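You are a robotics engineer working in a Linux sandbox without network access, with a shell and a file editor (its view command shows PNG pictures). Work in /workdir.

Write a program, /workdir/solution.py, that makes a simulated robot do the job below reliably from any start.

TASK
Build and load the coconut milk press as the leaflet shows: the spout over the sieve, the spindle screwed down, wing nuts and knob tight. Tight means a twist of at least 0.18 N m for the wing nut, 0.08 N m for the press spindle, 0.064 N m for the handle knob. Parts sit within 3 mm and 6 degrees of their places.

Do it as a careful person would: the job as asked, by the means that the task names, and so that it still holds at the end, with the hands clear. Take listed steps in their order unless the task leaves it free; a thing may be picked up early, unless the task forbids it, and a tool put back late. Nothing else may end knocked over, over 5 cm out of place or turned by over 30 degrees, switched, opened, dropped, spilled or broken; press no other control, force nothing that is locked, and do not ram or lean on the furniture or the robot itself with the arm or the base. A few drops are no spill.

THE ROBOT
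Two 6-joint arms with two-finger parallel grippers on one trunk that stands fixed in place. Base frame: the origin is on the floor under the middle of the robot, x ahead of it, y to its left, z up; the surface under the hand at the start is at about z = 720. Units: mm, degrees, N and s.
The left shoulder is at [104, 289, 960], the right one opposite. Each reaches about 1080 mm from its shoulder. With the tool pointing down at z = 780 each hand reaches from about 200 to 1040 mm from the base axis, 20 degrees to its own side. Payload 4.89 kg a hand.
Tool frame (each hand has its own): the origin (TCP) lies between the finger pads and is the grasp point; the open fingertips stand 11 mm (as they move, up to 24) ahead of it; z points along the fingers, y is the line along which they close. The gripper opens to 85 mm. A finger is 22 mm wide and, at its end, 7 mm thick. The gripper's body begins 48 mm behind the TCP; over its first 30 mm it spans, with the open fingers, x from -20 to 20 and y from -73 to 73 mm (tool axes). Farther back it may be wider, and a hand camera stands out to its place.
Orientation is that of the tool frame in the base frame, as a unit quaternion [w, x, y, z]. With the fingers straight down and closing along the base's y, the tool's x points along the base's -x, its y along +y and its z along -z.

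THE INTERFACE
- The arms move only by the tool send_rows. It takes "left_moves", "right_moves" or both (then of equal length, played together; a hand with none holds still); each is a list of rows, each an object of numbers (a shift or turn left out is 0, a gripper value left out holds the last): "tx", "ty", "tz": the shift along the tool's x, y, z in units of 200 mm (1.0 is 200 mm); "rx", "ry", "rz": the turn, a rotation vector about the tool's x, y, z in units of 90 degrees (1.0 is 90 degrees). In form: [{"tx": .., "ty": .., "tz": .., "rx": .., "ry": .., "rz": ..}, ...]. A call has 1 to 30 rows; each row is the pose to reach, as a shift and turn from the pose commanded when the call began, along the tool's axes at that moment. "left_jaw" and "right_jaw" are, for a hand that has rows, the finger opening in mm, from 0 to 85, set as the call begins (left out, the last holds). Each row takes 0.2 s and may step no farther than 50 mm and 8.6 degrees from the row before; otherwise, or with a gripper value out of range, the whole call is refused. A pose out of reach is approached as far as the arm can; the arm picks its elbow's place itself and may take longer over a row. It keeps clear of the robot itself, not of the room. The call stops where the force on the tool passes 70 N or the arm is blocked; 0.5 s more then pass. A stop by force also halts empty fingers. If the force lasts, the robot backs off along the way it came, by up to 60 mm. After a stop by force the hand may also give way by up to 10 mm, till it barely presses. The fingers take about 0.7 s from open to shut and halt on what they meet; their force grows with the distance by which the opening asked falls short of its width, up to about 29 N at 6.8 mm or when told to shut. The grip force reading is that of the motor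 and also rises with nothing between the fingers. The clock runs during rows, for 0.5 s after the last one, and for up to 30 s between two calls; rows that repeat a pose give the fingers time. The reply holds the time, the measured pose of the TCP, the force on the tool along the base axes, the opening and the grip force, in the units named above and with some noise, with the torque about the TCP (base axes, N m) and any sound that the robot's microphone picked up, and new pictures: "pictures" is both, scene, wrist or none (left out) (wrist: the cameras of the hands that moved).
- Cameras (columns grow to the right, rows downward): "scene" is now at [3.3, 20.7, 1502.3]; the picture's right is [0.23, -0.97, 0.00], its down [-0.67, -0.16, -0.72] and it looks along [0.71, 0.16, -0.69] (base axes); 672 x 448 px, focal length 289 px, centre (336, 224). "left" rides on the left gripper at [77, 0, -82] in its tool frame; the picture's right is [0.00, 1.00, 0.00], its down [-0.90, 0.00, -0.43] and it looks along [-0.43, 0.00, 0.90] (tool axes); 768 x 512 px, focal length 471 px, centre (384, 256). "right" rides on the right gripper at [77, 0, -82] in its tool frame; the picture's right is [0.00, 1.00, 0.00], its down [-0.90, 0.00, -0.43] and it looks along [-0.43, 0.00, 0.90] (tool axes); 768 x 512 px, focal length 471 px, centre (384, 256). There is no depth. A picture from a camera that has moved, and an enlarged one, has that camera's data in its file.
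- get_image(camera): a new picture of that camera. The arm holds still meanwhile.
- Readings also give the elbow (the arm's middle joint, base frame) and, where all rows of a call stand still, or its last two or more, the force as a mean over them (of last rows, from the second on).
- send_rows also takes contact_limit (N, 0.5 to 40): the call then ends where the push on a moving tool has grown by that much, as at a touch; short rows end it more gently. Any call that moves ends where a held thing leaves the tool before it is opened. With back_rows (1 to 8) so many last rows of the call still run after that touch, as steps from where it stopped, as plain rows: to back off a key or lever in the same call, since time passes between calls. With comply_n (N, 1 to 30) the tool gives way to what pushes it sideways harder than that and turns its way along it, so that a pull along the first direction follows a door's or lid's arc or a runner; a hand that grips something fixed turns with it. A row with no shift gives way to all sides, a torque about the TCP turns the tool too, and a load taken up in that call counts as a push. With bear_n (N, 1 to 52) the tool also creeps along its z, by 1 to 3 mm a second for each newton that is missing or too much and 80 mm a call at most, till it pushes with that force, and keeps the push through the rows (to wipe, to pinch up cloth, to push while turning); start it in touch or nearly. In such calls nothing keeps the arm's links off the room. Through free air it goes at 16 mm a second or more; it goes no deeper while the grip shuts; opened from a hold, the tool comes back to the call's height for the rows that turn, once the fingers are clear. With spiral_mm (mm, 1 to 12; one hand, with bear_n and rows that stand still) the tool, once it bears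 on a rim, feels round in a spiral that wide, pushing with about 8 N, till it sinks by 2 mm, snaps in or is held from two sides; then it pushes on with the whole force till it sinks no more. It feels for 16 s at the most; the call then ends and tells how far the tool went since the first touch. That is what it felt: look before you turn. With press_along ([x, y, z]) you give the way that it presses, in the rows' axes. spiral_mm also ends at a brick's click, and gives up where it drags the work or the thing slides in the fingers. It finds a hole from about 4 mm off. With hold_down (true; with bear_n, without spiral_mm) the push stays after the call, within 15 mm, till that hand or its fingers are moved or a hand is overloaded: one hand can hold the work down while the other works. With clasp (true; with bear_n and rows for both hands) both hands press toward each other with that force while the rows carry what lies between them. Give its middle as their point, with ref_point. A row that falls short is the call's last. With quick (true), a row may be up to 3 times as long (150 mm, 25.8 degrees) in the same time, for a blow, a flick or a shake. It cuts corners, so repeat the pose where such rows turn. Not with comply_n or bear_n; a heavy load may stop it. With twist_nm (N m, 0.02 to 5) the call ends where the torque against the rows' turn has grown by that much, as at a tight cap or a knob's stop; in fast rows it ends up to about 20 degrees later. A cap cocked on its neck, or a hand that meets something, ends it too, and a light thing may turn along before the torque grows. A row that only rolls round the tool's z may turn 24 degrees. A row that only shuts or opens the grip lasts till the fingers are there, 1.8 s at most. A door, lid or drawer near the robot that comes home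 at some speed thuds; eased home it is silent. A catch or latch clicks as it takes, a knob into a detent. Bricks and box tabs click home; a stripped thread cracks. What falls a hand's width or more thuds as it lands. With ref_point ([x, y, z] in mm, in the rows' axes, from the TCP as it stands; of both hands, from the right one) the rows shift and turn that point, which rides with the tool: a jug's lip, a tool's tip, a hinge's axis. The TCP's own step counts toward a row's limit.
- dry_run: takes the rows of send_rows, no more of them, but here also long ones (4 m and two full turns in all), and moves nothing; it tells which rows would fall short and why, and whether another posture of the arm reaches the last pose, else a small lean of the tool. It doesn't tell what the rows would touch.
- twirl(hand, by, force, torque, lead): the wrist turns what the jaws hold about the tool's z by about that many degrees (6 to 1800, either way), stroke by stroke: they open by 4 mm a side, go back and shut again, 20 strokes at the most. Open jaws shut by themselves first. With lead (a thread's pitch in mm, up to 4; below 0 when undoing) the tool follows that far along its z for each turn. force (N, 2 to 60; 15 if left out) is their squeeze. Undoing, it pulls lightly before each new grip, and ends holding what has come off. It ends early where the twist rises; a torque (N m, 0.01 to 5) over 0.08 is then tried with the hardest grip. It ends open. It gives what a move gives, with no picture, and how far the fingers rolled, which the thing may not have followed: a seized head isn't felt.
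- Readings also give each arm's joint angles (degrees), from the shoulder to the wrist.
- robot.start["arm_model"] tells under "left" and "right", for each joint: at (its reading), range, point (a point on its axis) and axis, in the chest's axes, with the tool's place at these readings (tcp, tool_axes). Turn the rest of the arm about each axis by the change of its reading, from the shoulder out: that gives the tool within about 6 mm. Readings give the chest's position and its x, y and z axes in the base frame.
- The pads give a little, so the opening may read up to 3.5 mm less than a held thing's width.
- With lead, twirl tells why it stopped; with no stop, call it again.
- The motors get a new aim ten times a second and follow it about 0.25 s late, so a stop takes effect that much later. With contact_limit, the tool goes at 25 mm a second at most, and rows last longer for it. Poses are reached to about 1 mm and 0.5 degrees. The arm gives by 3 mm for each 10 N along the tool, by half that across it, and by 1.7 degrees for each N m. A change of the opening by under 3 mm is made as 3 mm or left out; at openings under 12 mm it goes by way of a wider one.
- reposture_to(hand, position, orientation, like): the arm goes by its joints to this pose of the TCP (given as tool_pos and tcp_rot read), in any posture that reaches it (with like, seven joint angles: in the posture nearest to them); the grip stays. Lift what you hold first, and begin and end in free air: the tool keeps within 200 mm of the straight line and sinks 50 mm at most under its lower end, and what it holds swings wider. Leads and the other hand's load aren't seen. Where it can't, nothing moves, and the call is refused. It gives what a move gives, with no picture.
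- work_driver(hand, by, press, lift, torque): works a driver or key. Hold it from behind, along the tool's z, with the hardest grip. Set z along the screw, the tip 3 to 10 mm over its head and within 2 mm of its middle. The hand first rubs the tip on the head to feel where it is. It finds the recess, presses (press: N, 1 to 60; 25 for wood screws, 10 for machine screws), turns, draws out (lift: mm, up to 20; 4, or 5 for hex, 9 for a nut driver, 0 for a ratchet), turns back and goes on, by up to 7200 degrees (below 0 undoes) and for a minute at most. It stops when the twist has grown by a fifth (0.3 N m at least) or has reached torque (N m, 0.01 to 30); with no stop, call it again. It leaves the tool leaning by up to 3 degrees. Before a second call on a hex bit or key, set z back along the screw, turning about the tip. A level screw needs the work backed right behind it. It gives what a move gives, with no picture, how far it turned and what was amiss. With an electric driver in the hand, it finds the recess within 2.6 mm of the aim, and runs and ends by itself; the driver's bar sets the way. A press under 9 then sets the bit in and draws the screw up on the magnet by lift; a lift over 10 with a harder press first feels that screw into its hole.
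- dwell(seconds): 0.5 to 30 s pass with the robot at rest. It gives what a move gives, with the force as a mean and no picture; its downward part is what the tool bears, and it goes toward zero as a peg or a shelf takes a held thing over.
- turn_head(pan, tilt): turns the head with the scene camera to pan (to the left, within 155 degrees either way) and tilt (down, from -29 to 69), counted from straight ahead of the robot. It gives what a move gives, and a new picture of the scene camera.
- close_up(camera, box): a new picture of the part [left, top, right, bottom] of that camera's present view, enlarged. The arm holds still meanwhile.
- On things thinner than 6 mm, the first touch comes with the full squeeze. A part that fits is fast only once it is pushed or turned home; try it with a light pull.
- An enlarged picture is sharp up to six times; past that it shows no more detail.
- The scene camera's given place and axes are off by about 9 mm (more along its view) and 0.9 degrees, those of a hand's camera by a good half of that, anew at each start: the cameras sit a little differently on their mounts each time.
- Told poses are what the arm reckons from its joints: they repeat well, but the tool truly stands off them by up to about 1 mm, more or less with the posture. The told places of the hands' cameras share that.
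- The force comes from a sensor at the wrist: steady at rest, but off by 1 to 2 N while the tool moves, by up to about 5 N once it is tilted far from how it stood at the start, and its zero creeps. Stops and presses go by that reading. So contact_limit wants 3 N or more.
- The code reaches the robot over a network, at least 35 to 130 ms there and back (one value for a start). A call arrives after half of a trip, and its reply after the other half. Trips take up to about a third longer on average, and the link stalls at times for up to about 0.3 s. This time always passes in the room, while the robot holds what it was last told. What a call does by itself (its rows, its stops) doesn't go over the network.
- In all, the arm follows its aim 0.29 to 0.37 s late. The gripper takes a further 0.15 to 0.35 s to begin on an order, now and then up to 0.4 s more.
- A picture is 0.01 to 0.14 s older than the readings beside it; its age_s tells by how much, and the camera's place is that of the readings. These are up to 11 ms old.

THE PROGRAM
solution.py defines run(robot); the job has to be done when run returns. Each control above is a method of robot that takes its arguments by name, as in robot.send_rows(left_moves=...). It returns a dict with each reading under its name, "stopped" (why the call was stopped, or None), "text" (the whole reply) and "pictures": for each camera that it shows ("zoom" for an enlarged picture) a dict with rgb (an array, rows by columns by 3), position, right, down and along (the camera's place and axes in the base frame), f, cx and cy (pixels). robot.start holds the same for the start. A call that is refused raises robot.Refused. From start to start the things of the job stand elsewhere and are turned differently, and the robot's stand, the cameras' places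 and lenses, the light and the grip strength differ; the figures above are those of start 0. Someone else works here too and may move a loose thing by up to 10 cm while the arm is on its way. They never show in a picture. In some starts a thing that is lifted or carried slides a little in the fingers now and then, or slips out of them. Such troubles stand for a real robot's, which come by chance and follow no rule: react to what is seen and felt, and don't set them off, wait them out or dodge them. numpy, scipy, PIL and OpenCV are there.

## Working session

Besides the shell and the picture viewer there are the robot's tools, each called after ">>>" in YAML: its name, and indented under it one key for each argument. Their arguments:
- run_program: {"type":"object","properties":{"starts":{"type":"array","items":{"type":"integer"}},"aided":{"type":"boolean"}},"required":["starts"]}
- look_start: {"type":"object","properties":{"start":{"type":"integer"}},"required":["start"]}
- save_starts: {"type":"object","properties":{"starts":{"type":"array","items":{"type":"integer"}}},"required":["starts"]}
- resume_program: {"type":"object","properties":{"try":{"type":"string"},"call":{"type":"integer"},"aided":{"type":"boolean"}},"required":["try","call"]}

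Start 0 reads:
t: 0.0
left_tool_pos: [614.0, 465.8, 1075.6]
left_tcp_rot: [0.0, 0.0, 1.0, 0.0]
left_contact_force: [0.0, 0.0, 0.0]
left_wrist_torque: [0.0, 0.0, 0.0]
left_gripper_width: 85.2
left_gripper_force: 0.0
left_joint angles: [-18.7, 7.1, 0.0, 92.3, 99.4, 90.0, -18.7]
left_elbow: [111.8, 429.9, 1382.2]
right_tool_pos: [557.9, -49.4, 1002.1]
right_tcp_rot: [0.0, 0.0, 1.0, 0.0]
right_contact_force: [0.0, 0.0, 0.0]
right_wrist_torque: [0.0, 0.0, 0.0]
right_gripper_width: 85.2
right_gripper_force: 0.1
right_joint angles: [24.2, 18.2, 0.0, 89.6, 107.8, 90.0, 24.2]
right_elbow: [178.0, -359.1, 1364.1]
chest position: [0.0, 0.1, 959.8]
chest axes: [[1.0, 0.0, 0.0], [0.0, 1.0, 0.0], [0.0, 0.0, 1.0]]
head pan, tilt: [13.0, 43.6]
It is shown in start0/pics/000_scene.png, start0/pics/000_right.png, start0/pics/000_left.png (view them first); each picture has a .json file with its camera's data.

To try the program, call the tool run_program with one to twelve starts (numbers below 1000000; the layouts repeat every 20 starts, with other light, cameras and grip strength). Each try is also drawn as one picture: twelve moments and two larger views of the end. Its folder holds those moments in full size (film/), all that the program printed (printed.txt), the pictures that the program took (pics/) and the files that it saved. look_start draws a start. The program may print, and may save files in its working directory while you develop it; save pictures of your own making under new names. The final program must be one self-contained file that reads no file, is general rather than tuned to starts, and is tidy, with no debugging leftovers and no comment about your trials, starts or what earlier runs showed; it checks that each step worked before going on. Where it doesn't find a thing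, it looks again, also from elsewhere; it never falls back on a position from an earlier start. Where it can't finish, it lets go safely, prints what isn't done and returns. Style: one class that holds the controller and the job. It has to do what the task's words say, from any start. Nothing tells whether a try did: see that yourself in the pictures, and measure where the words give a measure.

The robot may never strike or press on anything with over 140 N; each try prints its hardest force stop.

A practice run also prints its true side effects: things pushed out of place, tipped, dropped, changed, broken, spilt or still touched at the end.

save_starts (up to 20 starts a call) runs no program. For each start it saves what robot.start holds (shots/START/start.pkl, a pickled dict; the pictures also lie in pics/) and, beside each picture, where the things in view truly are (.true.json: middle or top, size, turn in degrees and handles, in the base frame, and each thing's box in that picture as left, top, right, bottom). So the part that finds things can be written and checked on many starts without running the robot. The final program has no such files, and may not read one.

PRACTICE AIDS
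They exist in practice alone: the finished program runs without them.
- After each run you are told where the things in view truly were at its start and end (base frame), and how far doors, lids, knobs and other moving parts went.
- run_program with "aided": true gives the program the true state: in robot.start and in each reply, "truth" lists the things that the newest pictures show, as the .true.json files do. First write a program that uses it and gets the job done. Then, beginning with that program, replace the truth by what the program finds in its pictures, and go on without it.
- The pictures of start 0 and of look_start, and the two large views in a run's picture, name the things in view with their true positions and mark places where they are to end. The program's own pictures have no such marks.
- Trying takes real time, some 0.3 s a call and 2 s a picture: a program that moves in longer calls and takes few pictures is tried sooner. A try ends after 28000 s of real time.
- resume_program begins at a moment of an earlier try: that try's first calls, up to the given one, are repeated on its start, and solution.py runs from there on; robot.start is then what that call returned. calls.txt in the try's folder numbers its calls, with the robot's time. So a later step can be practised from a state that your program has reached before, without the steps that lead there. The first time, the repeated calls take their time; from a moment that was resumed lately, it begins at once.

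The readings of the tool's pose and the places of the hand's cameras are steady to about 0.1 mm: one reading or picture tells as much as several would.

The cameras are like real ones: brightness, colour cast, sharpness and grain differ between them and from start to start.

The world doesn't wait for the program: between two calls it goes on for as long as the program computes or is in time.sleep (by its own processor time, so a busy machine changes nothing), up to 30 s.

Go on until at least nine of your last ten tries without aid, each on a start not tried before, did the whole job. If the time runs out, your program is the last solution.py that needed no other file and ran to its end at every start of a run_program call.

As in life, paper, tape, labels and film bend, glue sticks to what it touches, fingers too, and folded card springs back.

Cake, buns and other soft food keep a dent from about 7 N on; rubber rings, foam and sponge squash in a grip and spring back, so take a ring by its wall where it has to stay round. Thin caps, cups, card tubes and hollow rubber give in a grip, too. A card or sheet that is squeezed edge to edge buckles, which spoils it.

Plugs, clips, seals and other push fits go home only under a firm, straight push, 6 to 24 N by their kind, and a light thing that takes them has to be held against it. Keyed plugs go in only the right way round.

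```bash
cd /workdir; ls -laR . | head -50; cat start0/pics/*.json; nproc; free -g; python3 -V
```

```text
.:
total 16
drwxr-xr-x  4 agent agent 4096 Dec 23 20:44 .
drwxr-xr-x 22 root  root  4096 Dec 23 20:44 ..
drwxr-xr-x  2 agent agent 4096 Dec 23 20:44 pics
drwxr-xr-x  3 agent agent 4096 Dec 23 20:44 start0

./pics:
total 8
drwxr-xr-x 2 agent agent 4096 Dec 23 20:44 .
drwxr-xr-x 4 agent agent 4096 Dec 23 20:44 ..

./start0:
total 12
drwxr-xr-x 3 agent agent 4096 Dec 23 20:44 .
drwxr-xr-x 4 agent agent 4096 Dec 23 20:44 ..
drwxr-xr-x 2 agent agent 4096 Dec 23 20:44 pics

./start0/pics:
total 1448
drwxr-xr-x 2 agent agent   4096 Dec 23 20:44 .
drwxr-xr-x 3 agent agent   4096 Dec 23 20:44 ..
-rw-r--r-- 1 agent agent    187 Jan  1  1970 000_left.json
-rw-r--r-- 1 agent agent 483005 Jan  1  1970 000_left.png
-rw-r--r-- 1 agent agent    192 Jan  1  1970 000_right.json
-rw-r--r-- 1 agent agent 472818 Jan  1  1970 000_right.png
-rw-r--r-- 1 agent agent    192 Jan  1  1970 000_scene.json
-rw-r--r-- 1 agent agent 501423 Jan  1  1970 000_scene.png
{"position": [535.9, 465.9, 1157.2], "right": [0.0, 1.0, 0.0001], "down": [0.9026, -0.0, 0.4305], "along": [0.4305, 0.0001, -0.9026], "f": 471.1, "cx": 384.0, "cy": 256.0, "age_s": 0.047}{"position": [481.3, -48.7, 1083.1], "right": [-0.0012, 1.0, 0.0001], "down": [0.9024, 0.001, 0.4309], "along": [0.4309, 0.0005, -0.9024], "f": 471.1, "cx": 384.0, "cy": 256.0, "age_s": 0.029}{"position": [3.3, 20.7, 1502.3], "right": [0.2252, -0.9743, 0.0], "down": [-0.6714, -0.1552, -0.7247], "along": [0.706, 0.1632, -0.6891], "f": 288.7, "cx": 336.0, "cy": 224.0, "age_s": 0.033}2
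               total        used        free      shared  buff/cache   available
Mem:               3           0           3           0           0           3
Swap:              0           0           0
Python 3.13.15
```

View /workdir/start0/pics/000_scene.png

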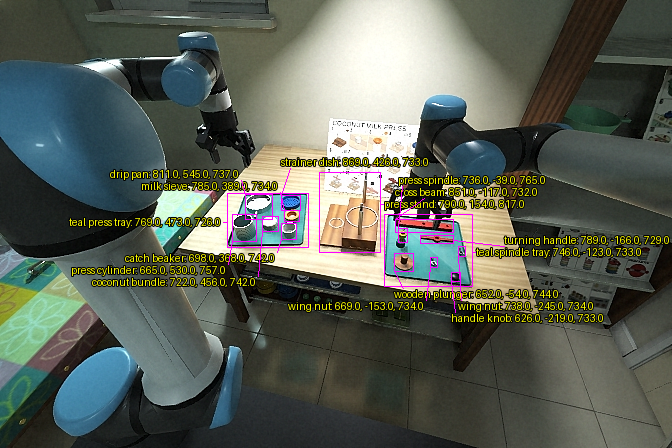

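View /workdir/start0/pics/000_right.png

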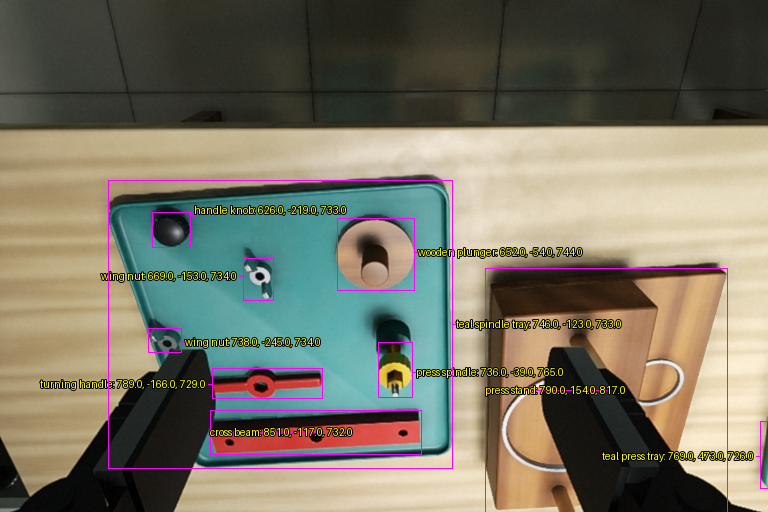

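View /workdir/start0/pics/000_left.png

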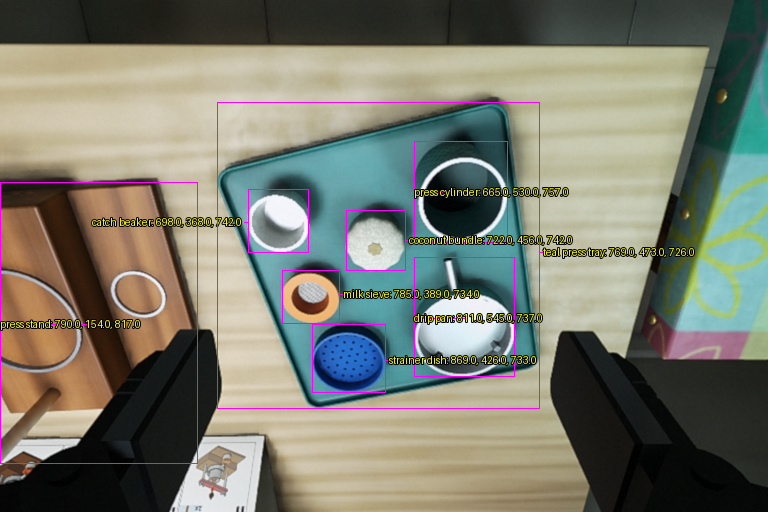

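>>> save_starts:
  starts: [0,1,2,3,4,5,6,7,8,9,10,11,12,13,14,15,16,17,18,19]

```text
shots/0: start.pkl, pics/000_scene.true.json, pics/000_right.true.json, pics/000_left.true.json
shots/1: start.pkl, pics/000_scene.true.json, pics/000_right.true.json, pics/000_left.true.json
shots/2: start.pkl, pics/000_scene.true.json, pics/000_right.true.json, pics/000_left.true.json
shots/3: start.pkl, pics/000_scene.true.json, pics/000_right.true.json, pics/000_left.true.json
shots/4: start.pkl, pics/000_scene.true.json, pics/000_right.true.json, pics/000_left.true.json
shots/5: start.pkl, pics/000_scene.true.json, pics/000_right.true.json, pics/000_left.true.json
shots/6: start.pkl, pics/000_scene.true.json, pics/000_right.true.json, pics/000_left.true.json
shots/7: start.pkl, pics/000_scene.true.json, pics/000_right.true.json, pics/000_left.true.json
shots/8: start.pkl, pics/000_scene.true.json, pics/000_right.true.json, pics/000_left.true.json
shots/9: start.pkl, pics/000_scene.true.json, pics/000_right.true.json, pics/000_left.true.json
shots/10: start.pkl, pics/000_scene.true.json, pics/000_right.true.json, pics/000_left.true.json
shots/11: start.pkl, pics/000_scene.true.json, pics/000_right.true.json, pics/000_left.true.json
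shots/12: start.pkl, pics/000_scene.true.json, pics/000_right.true.json, pics/000_left.true.json
shots/13: start.pkl, pics/000_scene.true.json, pics/000_right.true.json, pics/000_left.true.json
shots/14: start.pkl, pics/000_scene.true.json, pics/000_right.true.json, pics/000_left.true.json
shots/15: start.pkl, pics/000_scene.true.json, pics/000_right.true.json, pics/000_left.true.json
shots/16: start.pkl, pics/000_scene.true.json, pics/000_right.true.json, pics/000_left.true.json
shots/17: start.pkl, pics/000_scene.true.json, pics/000_right.true.json, pics/000_left.true.json
shots/18: start.pkl, pics/000_scene.true.json, pics/000_right.true.json, pics/000_left.true.json
shots/19: start.pkl, pics/000_scene.true.json, pics/000_right.true.json, pics/000_left.true.json
```

>>> look_start:
  start: 1

```text
t: 0.0
left_tool_pos: [559.4, 274.1, 1004.7]
left_tcp_rot: [0.0, 0.0, 1.0, 0.0]
left_contact_force: [0.0, 0.0, 0.0]
left_wrist_torque: [0.0, 0.0, 0.0]
left_gripper_width: 85.1
left_gripper_force: 0.0
left_joint angles: [1.3, 4.8, 0.0, 105.7, 110.5, 90.0, 1.3]
left_elbow: [95.0, 412.0, 1384.1]
right_tool_pos: [709.2, -331.8, 1019.8]
right_tcp_rot: [0.0, 0.0, 1.0, 0.0]
right_contact_force: [0.0, 0.0, 0.0]
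right_wrist_torque: [0.0, 0.0, 0.0]
right_gripper_width: 85.1
right_gripper_force: 0.1
right_joint angles: [-4.1, 22.1, 0.0, 81.4, 103.5, 90.0, -4.0]
right_elbow: [220.0, -424.0, 1353.8]
chest position: [0.1, -0.2, 959.9]
chest axes: [[1.0, 0.0, 0.0], [0.0, 1.0, 0.0], [0.0, 0.0, 1.0]]
head pan, tilt: [0.8, 43.3]
pictures: runs/002_start1/pics/000_scene.png, runs/002_start1/pics/000_right.png, runs/002_start1/pics/000_left.png
```

```bash
cd /workdir; ls shots/0 shots/0/pics; for f in shots/0/pics/*.true.json; do echo $f; cat $f; echo; done; python3 -c "
import pickle
s=pickle.load(open('shots/0/start.pkl','rb'))
for k,v in s.items():
    if k!='pictures': print(k,v)
    else: print({a:list(b.keys()) for a,b in v.items()})
"
```

```text
shots/0:
pics
start.pkl

shots/0/pics:
000_left.json
000_left.png
000_left.true.json
000_right.json
000_right.png
000_right.true.json
000_scene.json
000_scene.png
000_scene.true.json
shots/0/pics/000_left.true.json
{"time_s": 0.0, "things": [{"name": "press stand", "centre": [790.0, 154.0, 817.0], "size": [230.0, 200.0, 195.0], "yaw": -176.0, "tilt": 0, "foot_top_z": [720.0, 915.0], "box": [0, 182, 197, 463]}, {"name": "catch beaker", "centre": [698.0, 368.0, 742.0], "size": [55.0, 55.0, 36.0], "yaw": -76.0, "tilt": 0, "foot_top_z": [724.0, 760.0], "box": [248, 189, 308, 252]}, {"name": "milk sieve", "centre": [785.0, 389.0, 734.0], "size": [58.0, 58.0, 21.0], "yaw": -76.0, "tilt": 0, "foot_top_z": [724.0, 745.0], "box": [282, 270, 339, 323]}, {"name": "drip pan", "centre": [811.0, 545.0, 737.0], "size": [104.0, 138.0, 26.0], "yaw": -76.0, "tilt": 0, "foot_top_z": [724.0, 750.0], "box": [414, 257, 514, 376]}, {"name": "strainer dish", "centre": [869.0, 426.0, 733.0], "size": [81.0, 81.0, 19.0], "yaw": -76.0, "tilt": 0, "foot_top_z": [724.0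, 743.0], "box": [312, 324, 385, 392]}, {"name": "press cylinder", "centre": [665.0, 530.0, 757.0], "size": [72.0, 72.0, 66.0], "yaw": -76.0, "tilt": 0, "foot_top_z": [724.0, 790.0], "box": [414, 141, 507, 242]}, {"name": "coconut bundle", "centre": [722.0, 456.0, 742.0], "size": [56.0, 56.0, 36.0], "yaw": -76.0, "tilt": 0, "foot_top_z": [724.0, 760.0], "box": [346, 210, 405, 270]}, {"name": "wooden plunger", "centre": [652.0, -54.0, 744.0], "size": [64.0, 64.0, 40.0], "yaw": -86.0, "tilt": 0, "foot_top_z": [724.0, 764.0]}, {"name": "cross beam", "centre": [851.0, -117.0, 732.0], "size": [210.0, 30.0, 16.0], "yaw": -86.0, "tilt": 0, "foot_top_z": [724.0, 740.0]}, {"name": "turning handle", "centre": [789.0, -166.0, 729.0], "size": [116.0, 28.0, 11.0], "yaw": -86.0, "tilt": 0, "foot_top_z": [724.0, 735.0]}, {"name": "wing nut", "centre": [738.0, -245.0, 734.0], "size": [38.0, 17.0, 21.0], "yaw": -155.0, "tilt": 0, "foot_top_z": [724.0, 745.0]}, {"name": "wing nut", "centre": [669.0, -153.0, 734.0], "size": [38.0, 17.0, 21.0], "yaw": -156.0, "tilt": 0, "foot_top_z": [724.0, 745.0]}, {"name": "press spindle", "centre": [736.0, -39.0, 765.0], "size": [27.0, 27.0, 81.0], "yaw": -86.0, "tilt": 0, "foot_top_z": [724.0, 805.0]}, {"name": "handle knob", "centre": [626.0, -219.0, 733.0], "size": [26.0, 26.0, 18.0], "yaw": 118.0, "tilt": 0, "foot_top_z": [724.0, 742.0]}, {"name": "teal spindle tray", "centre": [746.0, -123.0, 733.0], "size": [275.0, 300.0, 26.0], "yaw": -86.0, "tilt": 0, "foot_top_z": [720.0, 746.0]}, {"name": "teal press tray", "centre": [769.0, 473.0, 726.0], "size": [275.0, 300.0, 12.0], "yaw": -76.0, "tilt": 0, "foot_top_z": [720.0, 732.0], "box": [217, 102, 539, 408]}]}
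shots/0/pics/000_right.true.json
{"time_s": 0.0, "things": [{"name": "press stand", "centre": [790.0, 154.0, 817.0], "size": [230.0, 200.0, 195.0], "yaw": -176.0, "tilt": 0, "foot_top_z": [720.0, 915.0], "box": [485, 268, 727, 512]}, {"name": "catch beaker", "centre": [698.0, 368.0, 742.0], "size": [55.0, 55.0, 36.0], "yaw": -76.0, "tilt": 0, "foot_top_z": [724.0, 760.0]}, {"name": "milk sieve", "centre": [785.0, 389.0, 734.0], "size": [58.0, 58.0, 21.0], "yaw": -76.0, "tilt": 0, "foot_top_z": [724.0, 745.0]}, {"name": "drip pan", "centre": [811.0, 545.0, 737.0], "size": [104.0, 138.0, 26.0], "yaw": -76.0, "tilt": 0, "foot_top_z": [724.0, 750.0]}, {"name": "strainer dish", "centre": [869.0, 426.0, 733.0], "size": [81.0, 81.0, 19.0], "yaw": -76.0, "tilt": 0, "foot_top_z": [724.0, 743.0]}, {"name": "press cylinder", "centre": [665.0, 530.0, 757.0], "size": [72.0, 72.0, 66.0], "yaw": -76.0, "tilt": 0, "foot_top_z": [724.0, 790.0]}, {"name": "coconut bundle", "centre": [722.0, 456.0, 742.0], "size": [56.0, 56.0, 36.0], "yaw": -76.0, "tilt": 0, "foot_top_z": [724.0, 760.0]}, {"name": "wooden plunger", "centre": [652.0, -54.0, 744.0], "size": [64.0, 64.0, 40.0], "yaw": -86.0, "tilt": 0, "foot_top_z": [724.0, 764.0], "box": [337, 218, 414, 290]}, {"name": "cross beam", "centre": [851.0, -117.0, 732.0], "size": [210.0, 30.0, 16.0], "yaw": -86.0, "tilt": 0, "foot_top_z": [724.0, 740.0], "box": [210, 410, 421, 454]}, {"name": "turning handle", "centre": [789.0, -166.0, 729.0], "size": [116.0, 28.0, 11.0], "yaw": -86.0, "tilt": 0, "foot_top_z": [724.0, 735.0], "box": [212, 368, 322, 398]}, {"name": "wing nut", "centre": [738.0, -245.0, 734.0], "size": [38.0, 17.0, 21.0], "yaw": -155.0, "tilt": 0, "foot_top_z": [724.0, 745.0], "box": [148, 328, 181, 352]}, {"name": "wing nut", "centre":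 [669.0, -153.0, 734.0], "size": [38.0, 17.0, 21.0], "yaw": -156.0, "tilt": 0, "foot_top_z": [724.0, 745.0], "box": [243, 258, 273, 300]}, {"name": "press spindle", "centre": [736.0, -39.0, 765.0], "size": [27.0, 27.0, 81.0], "yaw": -86.0, "tilt": 0, "foot_top_z": [724.0, 805.0], "box": [378, 342, 412, 397]}, {"name": "handle knob", "centre": [626.0, -219.0, 733.0], "size": [26.0, 26.0, 18.0], "yaw": 118.0, "tilt": 0, "foot_top_z": [724.0, 742.0], "box": [152, 212, 190, 247]}, {"name": "teal spindle tray", "centre": [746.0, -123.0, 733.0], "size": [275.0, 300.0, 26.0], "yaw": -86.0, "tilt": 0, "foot_top_z": [720.0, 746.0], "box": [108, 180, 452, 468]}, {"name": "teal press tray", "centre": [769.0, 473.0, 726.0], "size": [275.0, 300.0, 12.0], "yaw": -76.0, "tilt": 0, "foot_top_z": [720.0, 732.0], "box": [760, 421, 768, 488]}]}
shots/0/pics/000_scene.true.json
{"time_s": 0.0, "things": [{"name": "press stand", "centre": [790.0, 154.0, 817.0], "size": [230.0, 200.0, 195.0], "yaw": -176.0, "tilt": 0, "foot_top_z": [720.0, 915.0], "box": [319, 172, 380, 252]}, {"name": "catch beaker", "centre": [698.0, 368.0, 742.0], "size": [55.0, 55.0, 36.0], "yaw": -76.0, "tilt": 0, "foot_top_z": [724.0, 760.0], "box": [281, 223, 296, 239]}, {"name": "milk sieve", "centre": [785.0, 389.0, 734.0], "size": [58.0, 58.0, 21.0], "yaw": -76.0, "tilt": 0, "foot_top_z": [724.0, 745.0], "box": [284, 210, 299, 221]}, {"name": "drip pan", "centre": [811.0, 545.0, 737.0], "size": [104.0, 138.0, 26.0], "yaw": -76.0, "tilt": 0, "foot_top_z": [724.0, 750.0], "box": [245, 194, 272, 219]}, {"name": "strainer dish", "centre": [869.0, 426.0, 733.0], "size": [81.0, 81.0, 19.0], "yaw": -76.0, "tilt": 0, "foot_top_z": [724.0, 743.0], "box": [281, 195, 300, 210]}, {"name": "press cylinder", "centre": [665.0, 530.0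, 757.0], "size": [72.0, 72.0, 66.0], "yaw": -76.0, "tilt": 0, "foot_top_z": [724.0, 790.0], "box": [232, 214, 256, 241]}, {"name": "coconut bundle", "centre": [722.0, 456.0, 742.0], "size": [56.0, 56.0, 36.0], "yaw": -76.0, "tilt": 0, "foot_top_z": [724.0, 760.0], "box": [262, 216, 278, 231]}, {"name": "wooden plunger", "centre": [652.0, -54.0, 744.0], "size": [64.0, 64.0, 40.0], "yaw": -86.0, "tilt": 0, "foot_top_z": [724.0, 764.0], "box": [394, 253, 413, 271]}, {"name": "cross beam", "centre": [851.0, -117.0, 732.0], "size": [210.0, 30.0, 16.0], "yaw": -86.0, "tilt": 0, "foot_top_z": [724.0, 740.0], "box": [395, 219, 453, 232]}, {"name": "turning handle", "centre": [789.0, -166.0, 729.0], "size": [116.0, 28.0, 11.0], "yaw": -86.0, "tilt": 0, "foot_top_z": [724.0, 735.0], "box": [420, 235, 453, 243]}, {"name": "wing nut", "centre": [738.0, -245.0, 734.0], "size": [38.0, 17.0, 21.0], "yaw": -155.0, "tilt": 0, "foot_top_z": [724.0, 745.0], "box": [458, 246, 465, 256]}, {"name": "wing nut", "centre": [669.0, -153.0, 734.0], "size": [38.0, 17.0, 21.0], "yaw": -156.0, "tilt": 0, "foot_top_z": [724.0, 745.0], "box": [430, 257, 437, 267]}, {"name": "press spindle", "centre": [736.0, -39.0, 765.0], "size": [27.0, 27.0, 81.0], "yaw": -86.0, "tilt": 0, "foot_top_z": [724.0, 805.0], "box": [398, 228, 407, 242]}, {"name": "handle knob", "centre": [626.0, -219.0, 733.0], "size": [26.0, 26.0, 18.0], "yaw": 118.0, "tilt": 0, "foot_top_z": [724.0, 742.0], "box": [451, 272, 460, 281]}, {"name": "teal spindle tray", "centre": [746.0, -123.0, 733.0], "size": [275.0, 300.0, 26.0], "yaw": -86.0, "tilt": 0, "foot_top_z": [720.0, 746.0], "box": [384, 214, 472, 286]}, {"name": "teal press tray", "centre": [769.0, 473.0, 726.0], "size": [275.0, 300.0, 12.0], "yaw": -76.0, "tilt": 0, "foot_top_z":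 [720.0, 732.0], "box": [227, 193, 308, 247]}]}
stopped None
text t: 0.0
left_tool_pos: [614.0, 465.8, 1075.6]
left_tcp_rot: [0.0, 0.0, 1.0, 0.0]
left_contact_force: [0.0, 0.0, 0.0]
left_wrist_torque: [0.0, 0.0, 0.0]
left_gripper_width: 85.2
left_gripper_force: 0.0
left_joint angles: [-18.7, 7.1, 0.0, 92.3, 99.4, 90.0, -18.7]
left_elbow: [111.8, 429.9, 1382.2]
right_tool_pos: [557.9, -49.4, 1002.1]
right_tcp_rot: [0.0, 0.0, 1.0, 0.0]
right_contact_force: [0.0, 0.0, 0.0]
right_wrist_torque: [0.0, 0.0, 0.0]
right_gripper_width: 85.2
right_gripper_force: 0.1
right_joint angles: [24.2, 18.2, 0.0, 89.6, 107.8, 90.0, 24.2]
right_elbow: [178.0, -359.1, 1364.1]
chest position: [0.0, 0.1, 959.8]
chest axes: [[1.0, 0.0, 0.0], [0.0, 1.0, 0.0], [0.0, 0.0, 1.0]]
head pan, tilt: [13.0, 43.6]
t 0.0
left_tool_pos [614.0, 465.8, 1075.6]
left_tcp_rot [0.0, 0.0, 1.0, 0.0]
left_contact_force [0.0, 0.0, 0.0]
left_wrist_torque [0.0, 0.0, 0.0]
left_gripper_width 85.2
left_gripper_force 0.0
left_joint angles [-18.7, 7.1, 0.0, 92.3, 99.4, 90.0, -18.7]
left_elbow [111.8, 429.9, 1382.2]
right_tool_pos [557.9, -49.4, 1002.1]
right_tcp_rot [0.0, 0.0, 1.0, 0.0]
right_contact_force [0.0, 0.0, 0.0]
right_wrist_torque [0.0, 0.0, 0.0]
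right_gripper_width 85.2
right_gripper_force 0.1
right_joint angles [24.2, 18.2, 0.0, 89.6, 107.8, 90.0, 24.2]
right_elbow [178.0, -359.1, 1364.1]
chest position [0.0, 0.1, 959.8]
chest axes [[1.0, 0.0, 0.0], [0.0, 1.0, 0.0], [0.0, 0.0, 1.0]]
head pan, tilt [13.0, 43.6]
{'scene': ['position', 'right', 'down', 'along', 'f', 'cx', 'cy', 'age_s', 'rgb'], 'right': ['position', 'right', 'down', 'along', 'f', 'cx', 'cy', 'age_s', 'rgb'], 'left': ['position', 'right', 'down', 'along', 'f', 'cx', 'cy', 'age_s', 'rgb']}
arm_model {'left': {'at': [-18.7, 7.11, 0.0, 92.31, 99.41, 89.99, -18.73], 'range': [[-170.0, 170.0], [-95.0, 112.0], [0.0, 0.0], [2.0, 164.0], [-66.0, 273.0], [-170.0, 170.0], [-175.0, 175.0]], 'point': [[60.0, 420.0, 0.0], [104.2, 289.3, 0.0], [104.2, 289.3, 0.0], [112.1, 430.2, 421.7], [478.4, 554.2, 357.6], [519.1, 433.9, 357.6], [613.8, 466.0, 257.6]], 'axis': [[0.0, 0.0, -1.0], [-0.3206, 0.9472, 0.0], [0.0, 0.0, 0.0], [-0.3206, 0.9472, 0.0], [0.3206, -0.9472, 0.0], [0.9472, 0.3206, -0.0002], [0.0001, 0.0002, 1.0]], 'slides': [False, False, False, False, False, False, False], 'tcp': [613.8, 465.9, 115.5], 'tool_axes': [[-1.0, 0.0006, 0.0001], [0.0006, 1.0, -0.0002], [-0.0001, -0.0002, -1.0]]}, 'right': {'at': [24.19, 18.2, 0.0, 89.55, 107.76, 90.03, 24.16], 'range': [[-170.0, 170.0], [-95.0, 112.0], [0.0, 0.0], [2.0, 164.0], [-66.0, 273.0], [-170.0, 170.0], [-175.0, 175.0]], 'point': [[60.0, -420.0, 0.0], [3.5, -294.1, 0.0], [3.5, -294.1, 0.0], [178.2, -359.2, 403.7], [518.8, -206.2, 284.2], [466.7, -90.4, 284.2], [558.0, -49.4, 184.2]], 'axis': [[0.0, 0.0, 1.0], [-0.4098, 0.9122, 0.0], [0.0, 0.0, 0.0], [-0.4098, 0.9122, 0.0], [0.4098, -0.9122, 0.0], [-0.9122, -0.4098, -0.0002], [0.0004, -0.0003, -1.0]], 'slides': [False, False, False, False, False, False, False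], 'tcp': [558.0, -49.5, 42.2], 'tool_axes': [[-1.0, -0.0005, -0.0004], [-0.0005, 1.0, -0.0003], [0.0004, -0.0003, -1.0]]}}
```

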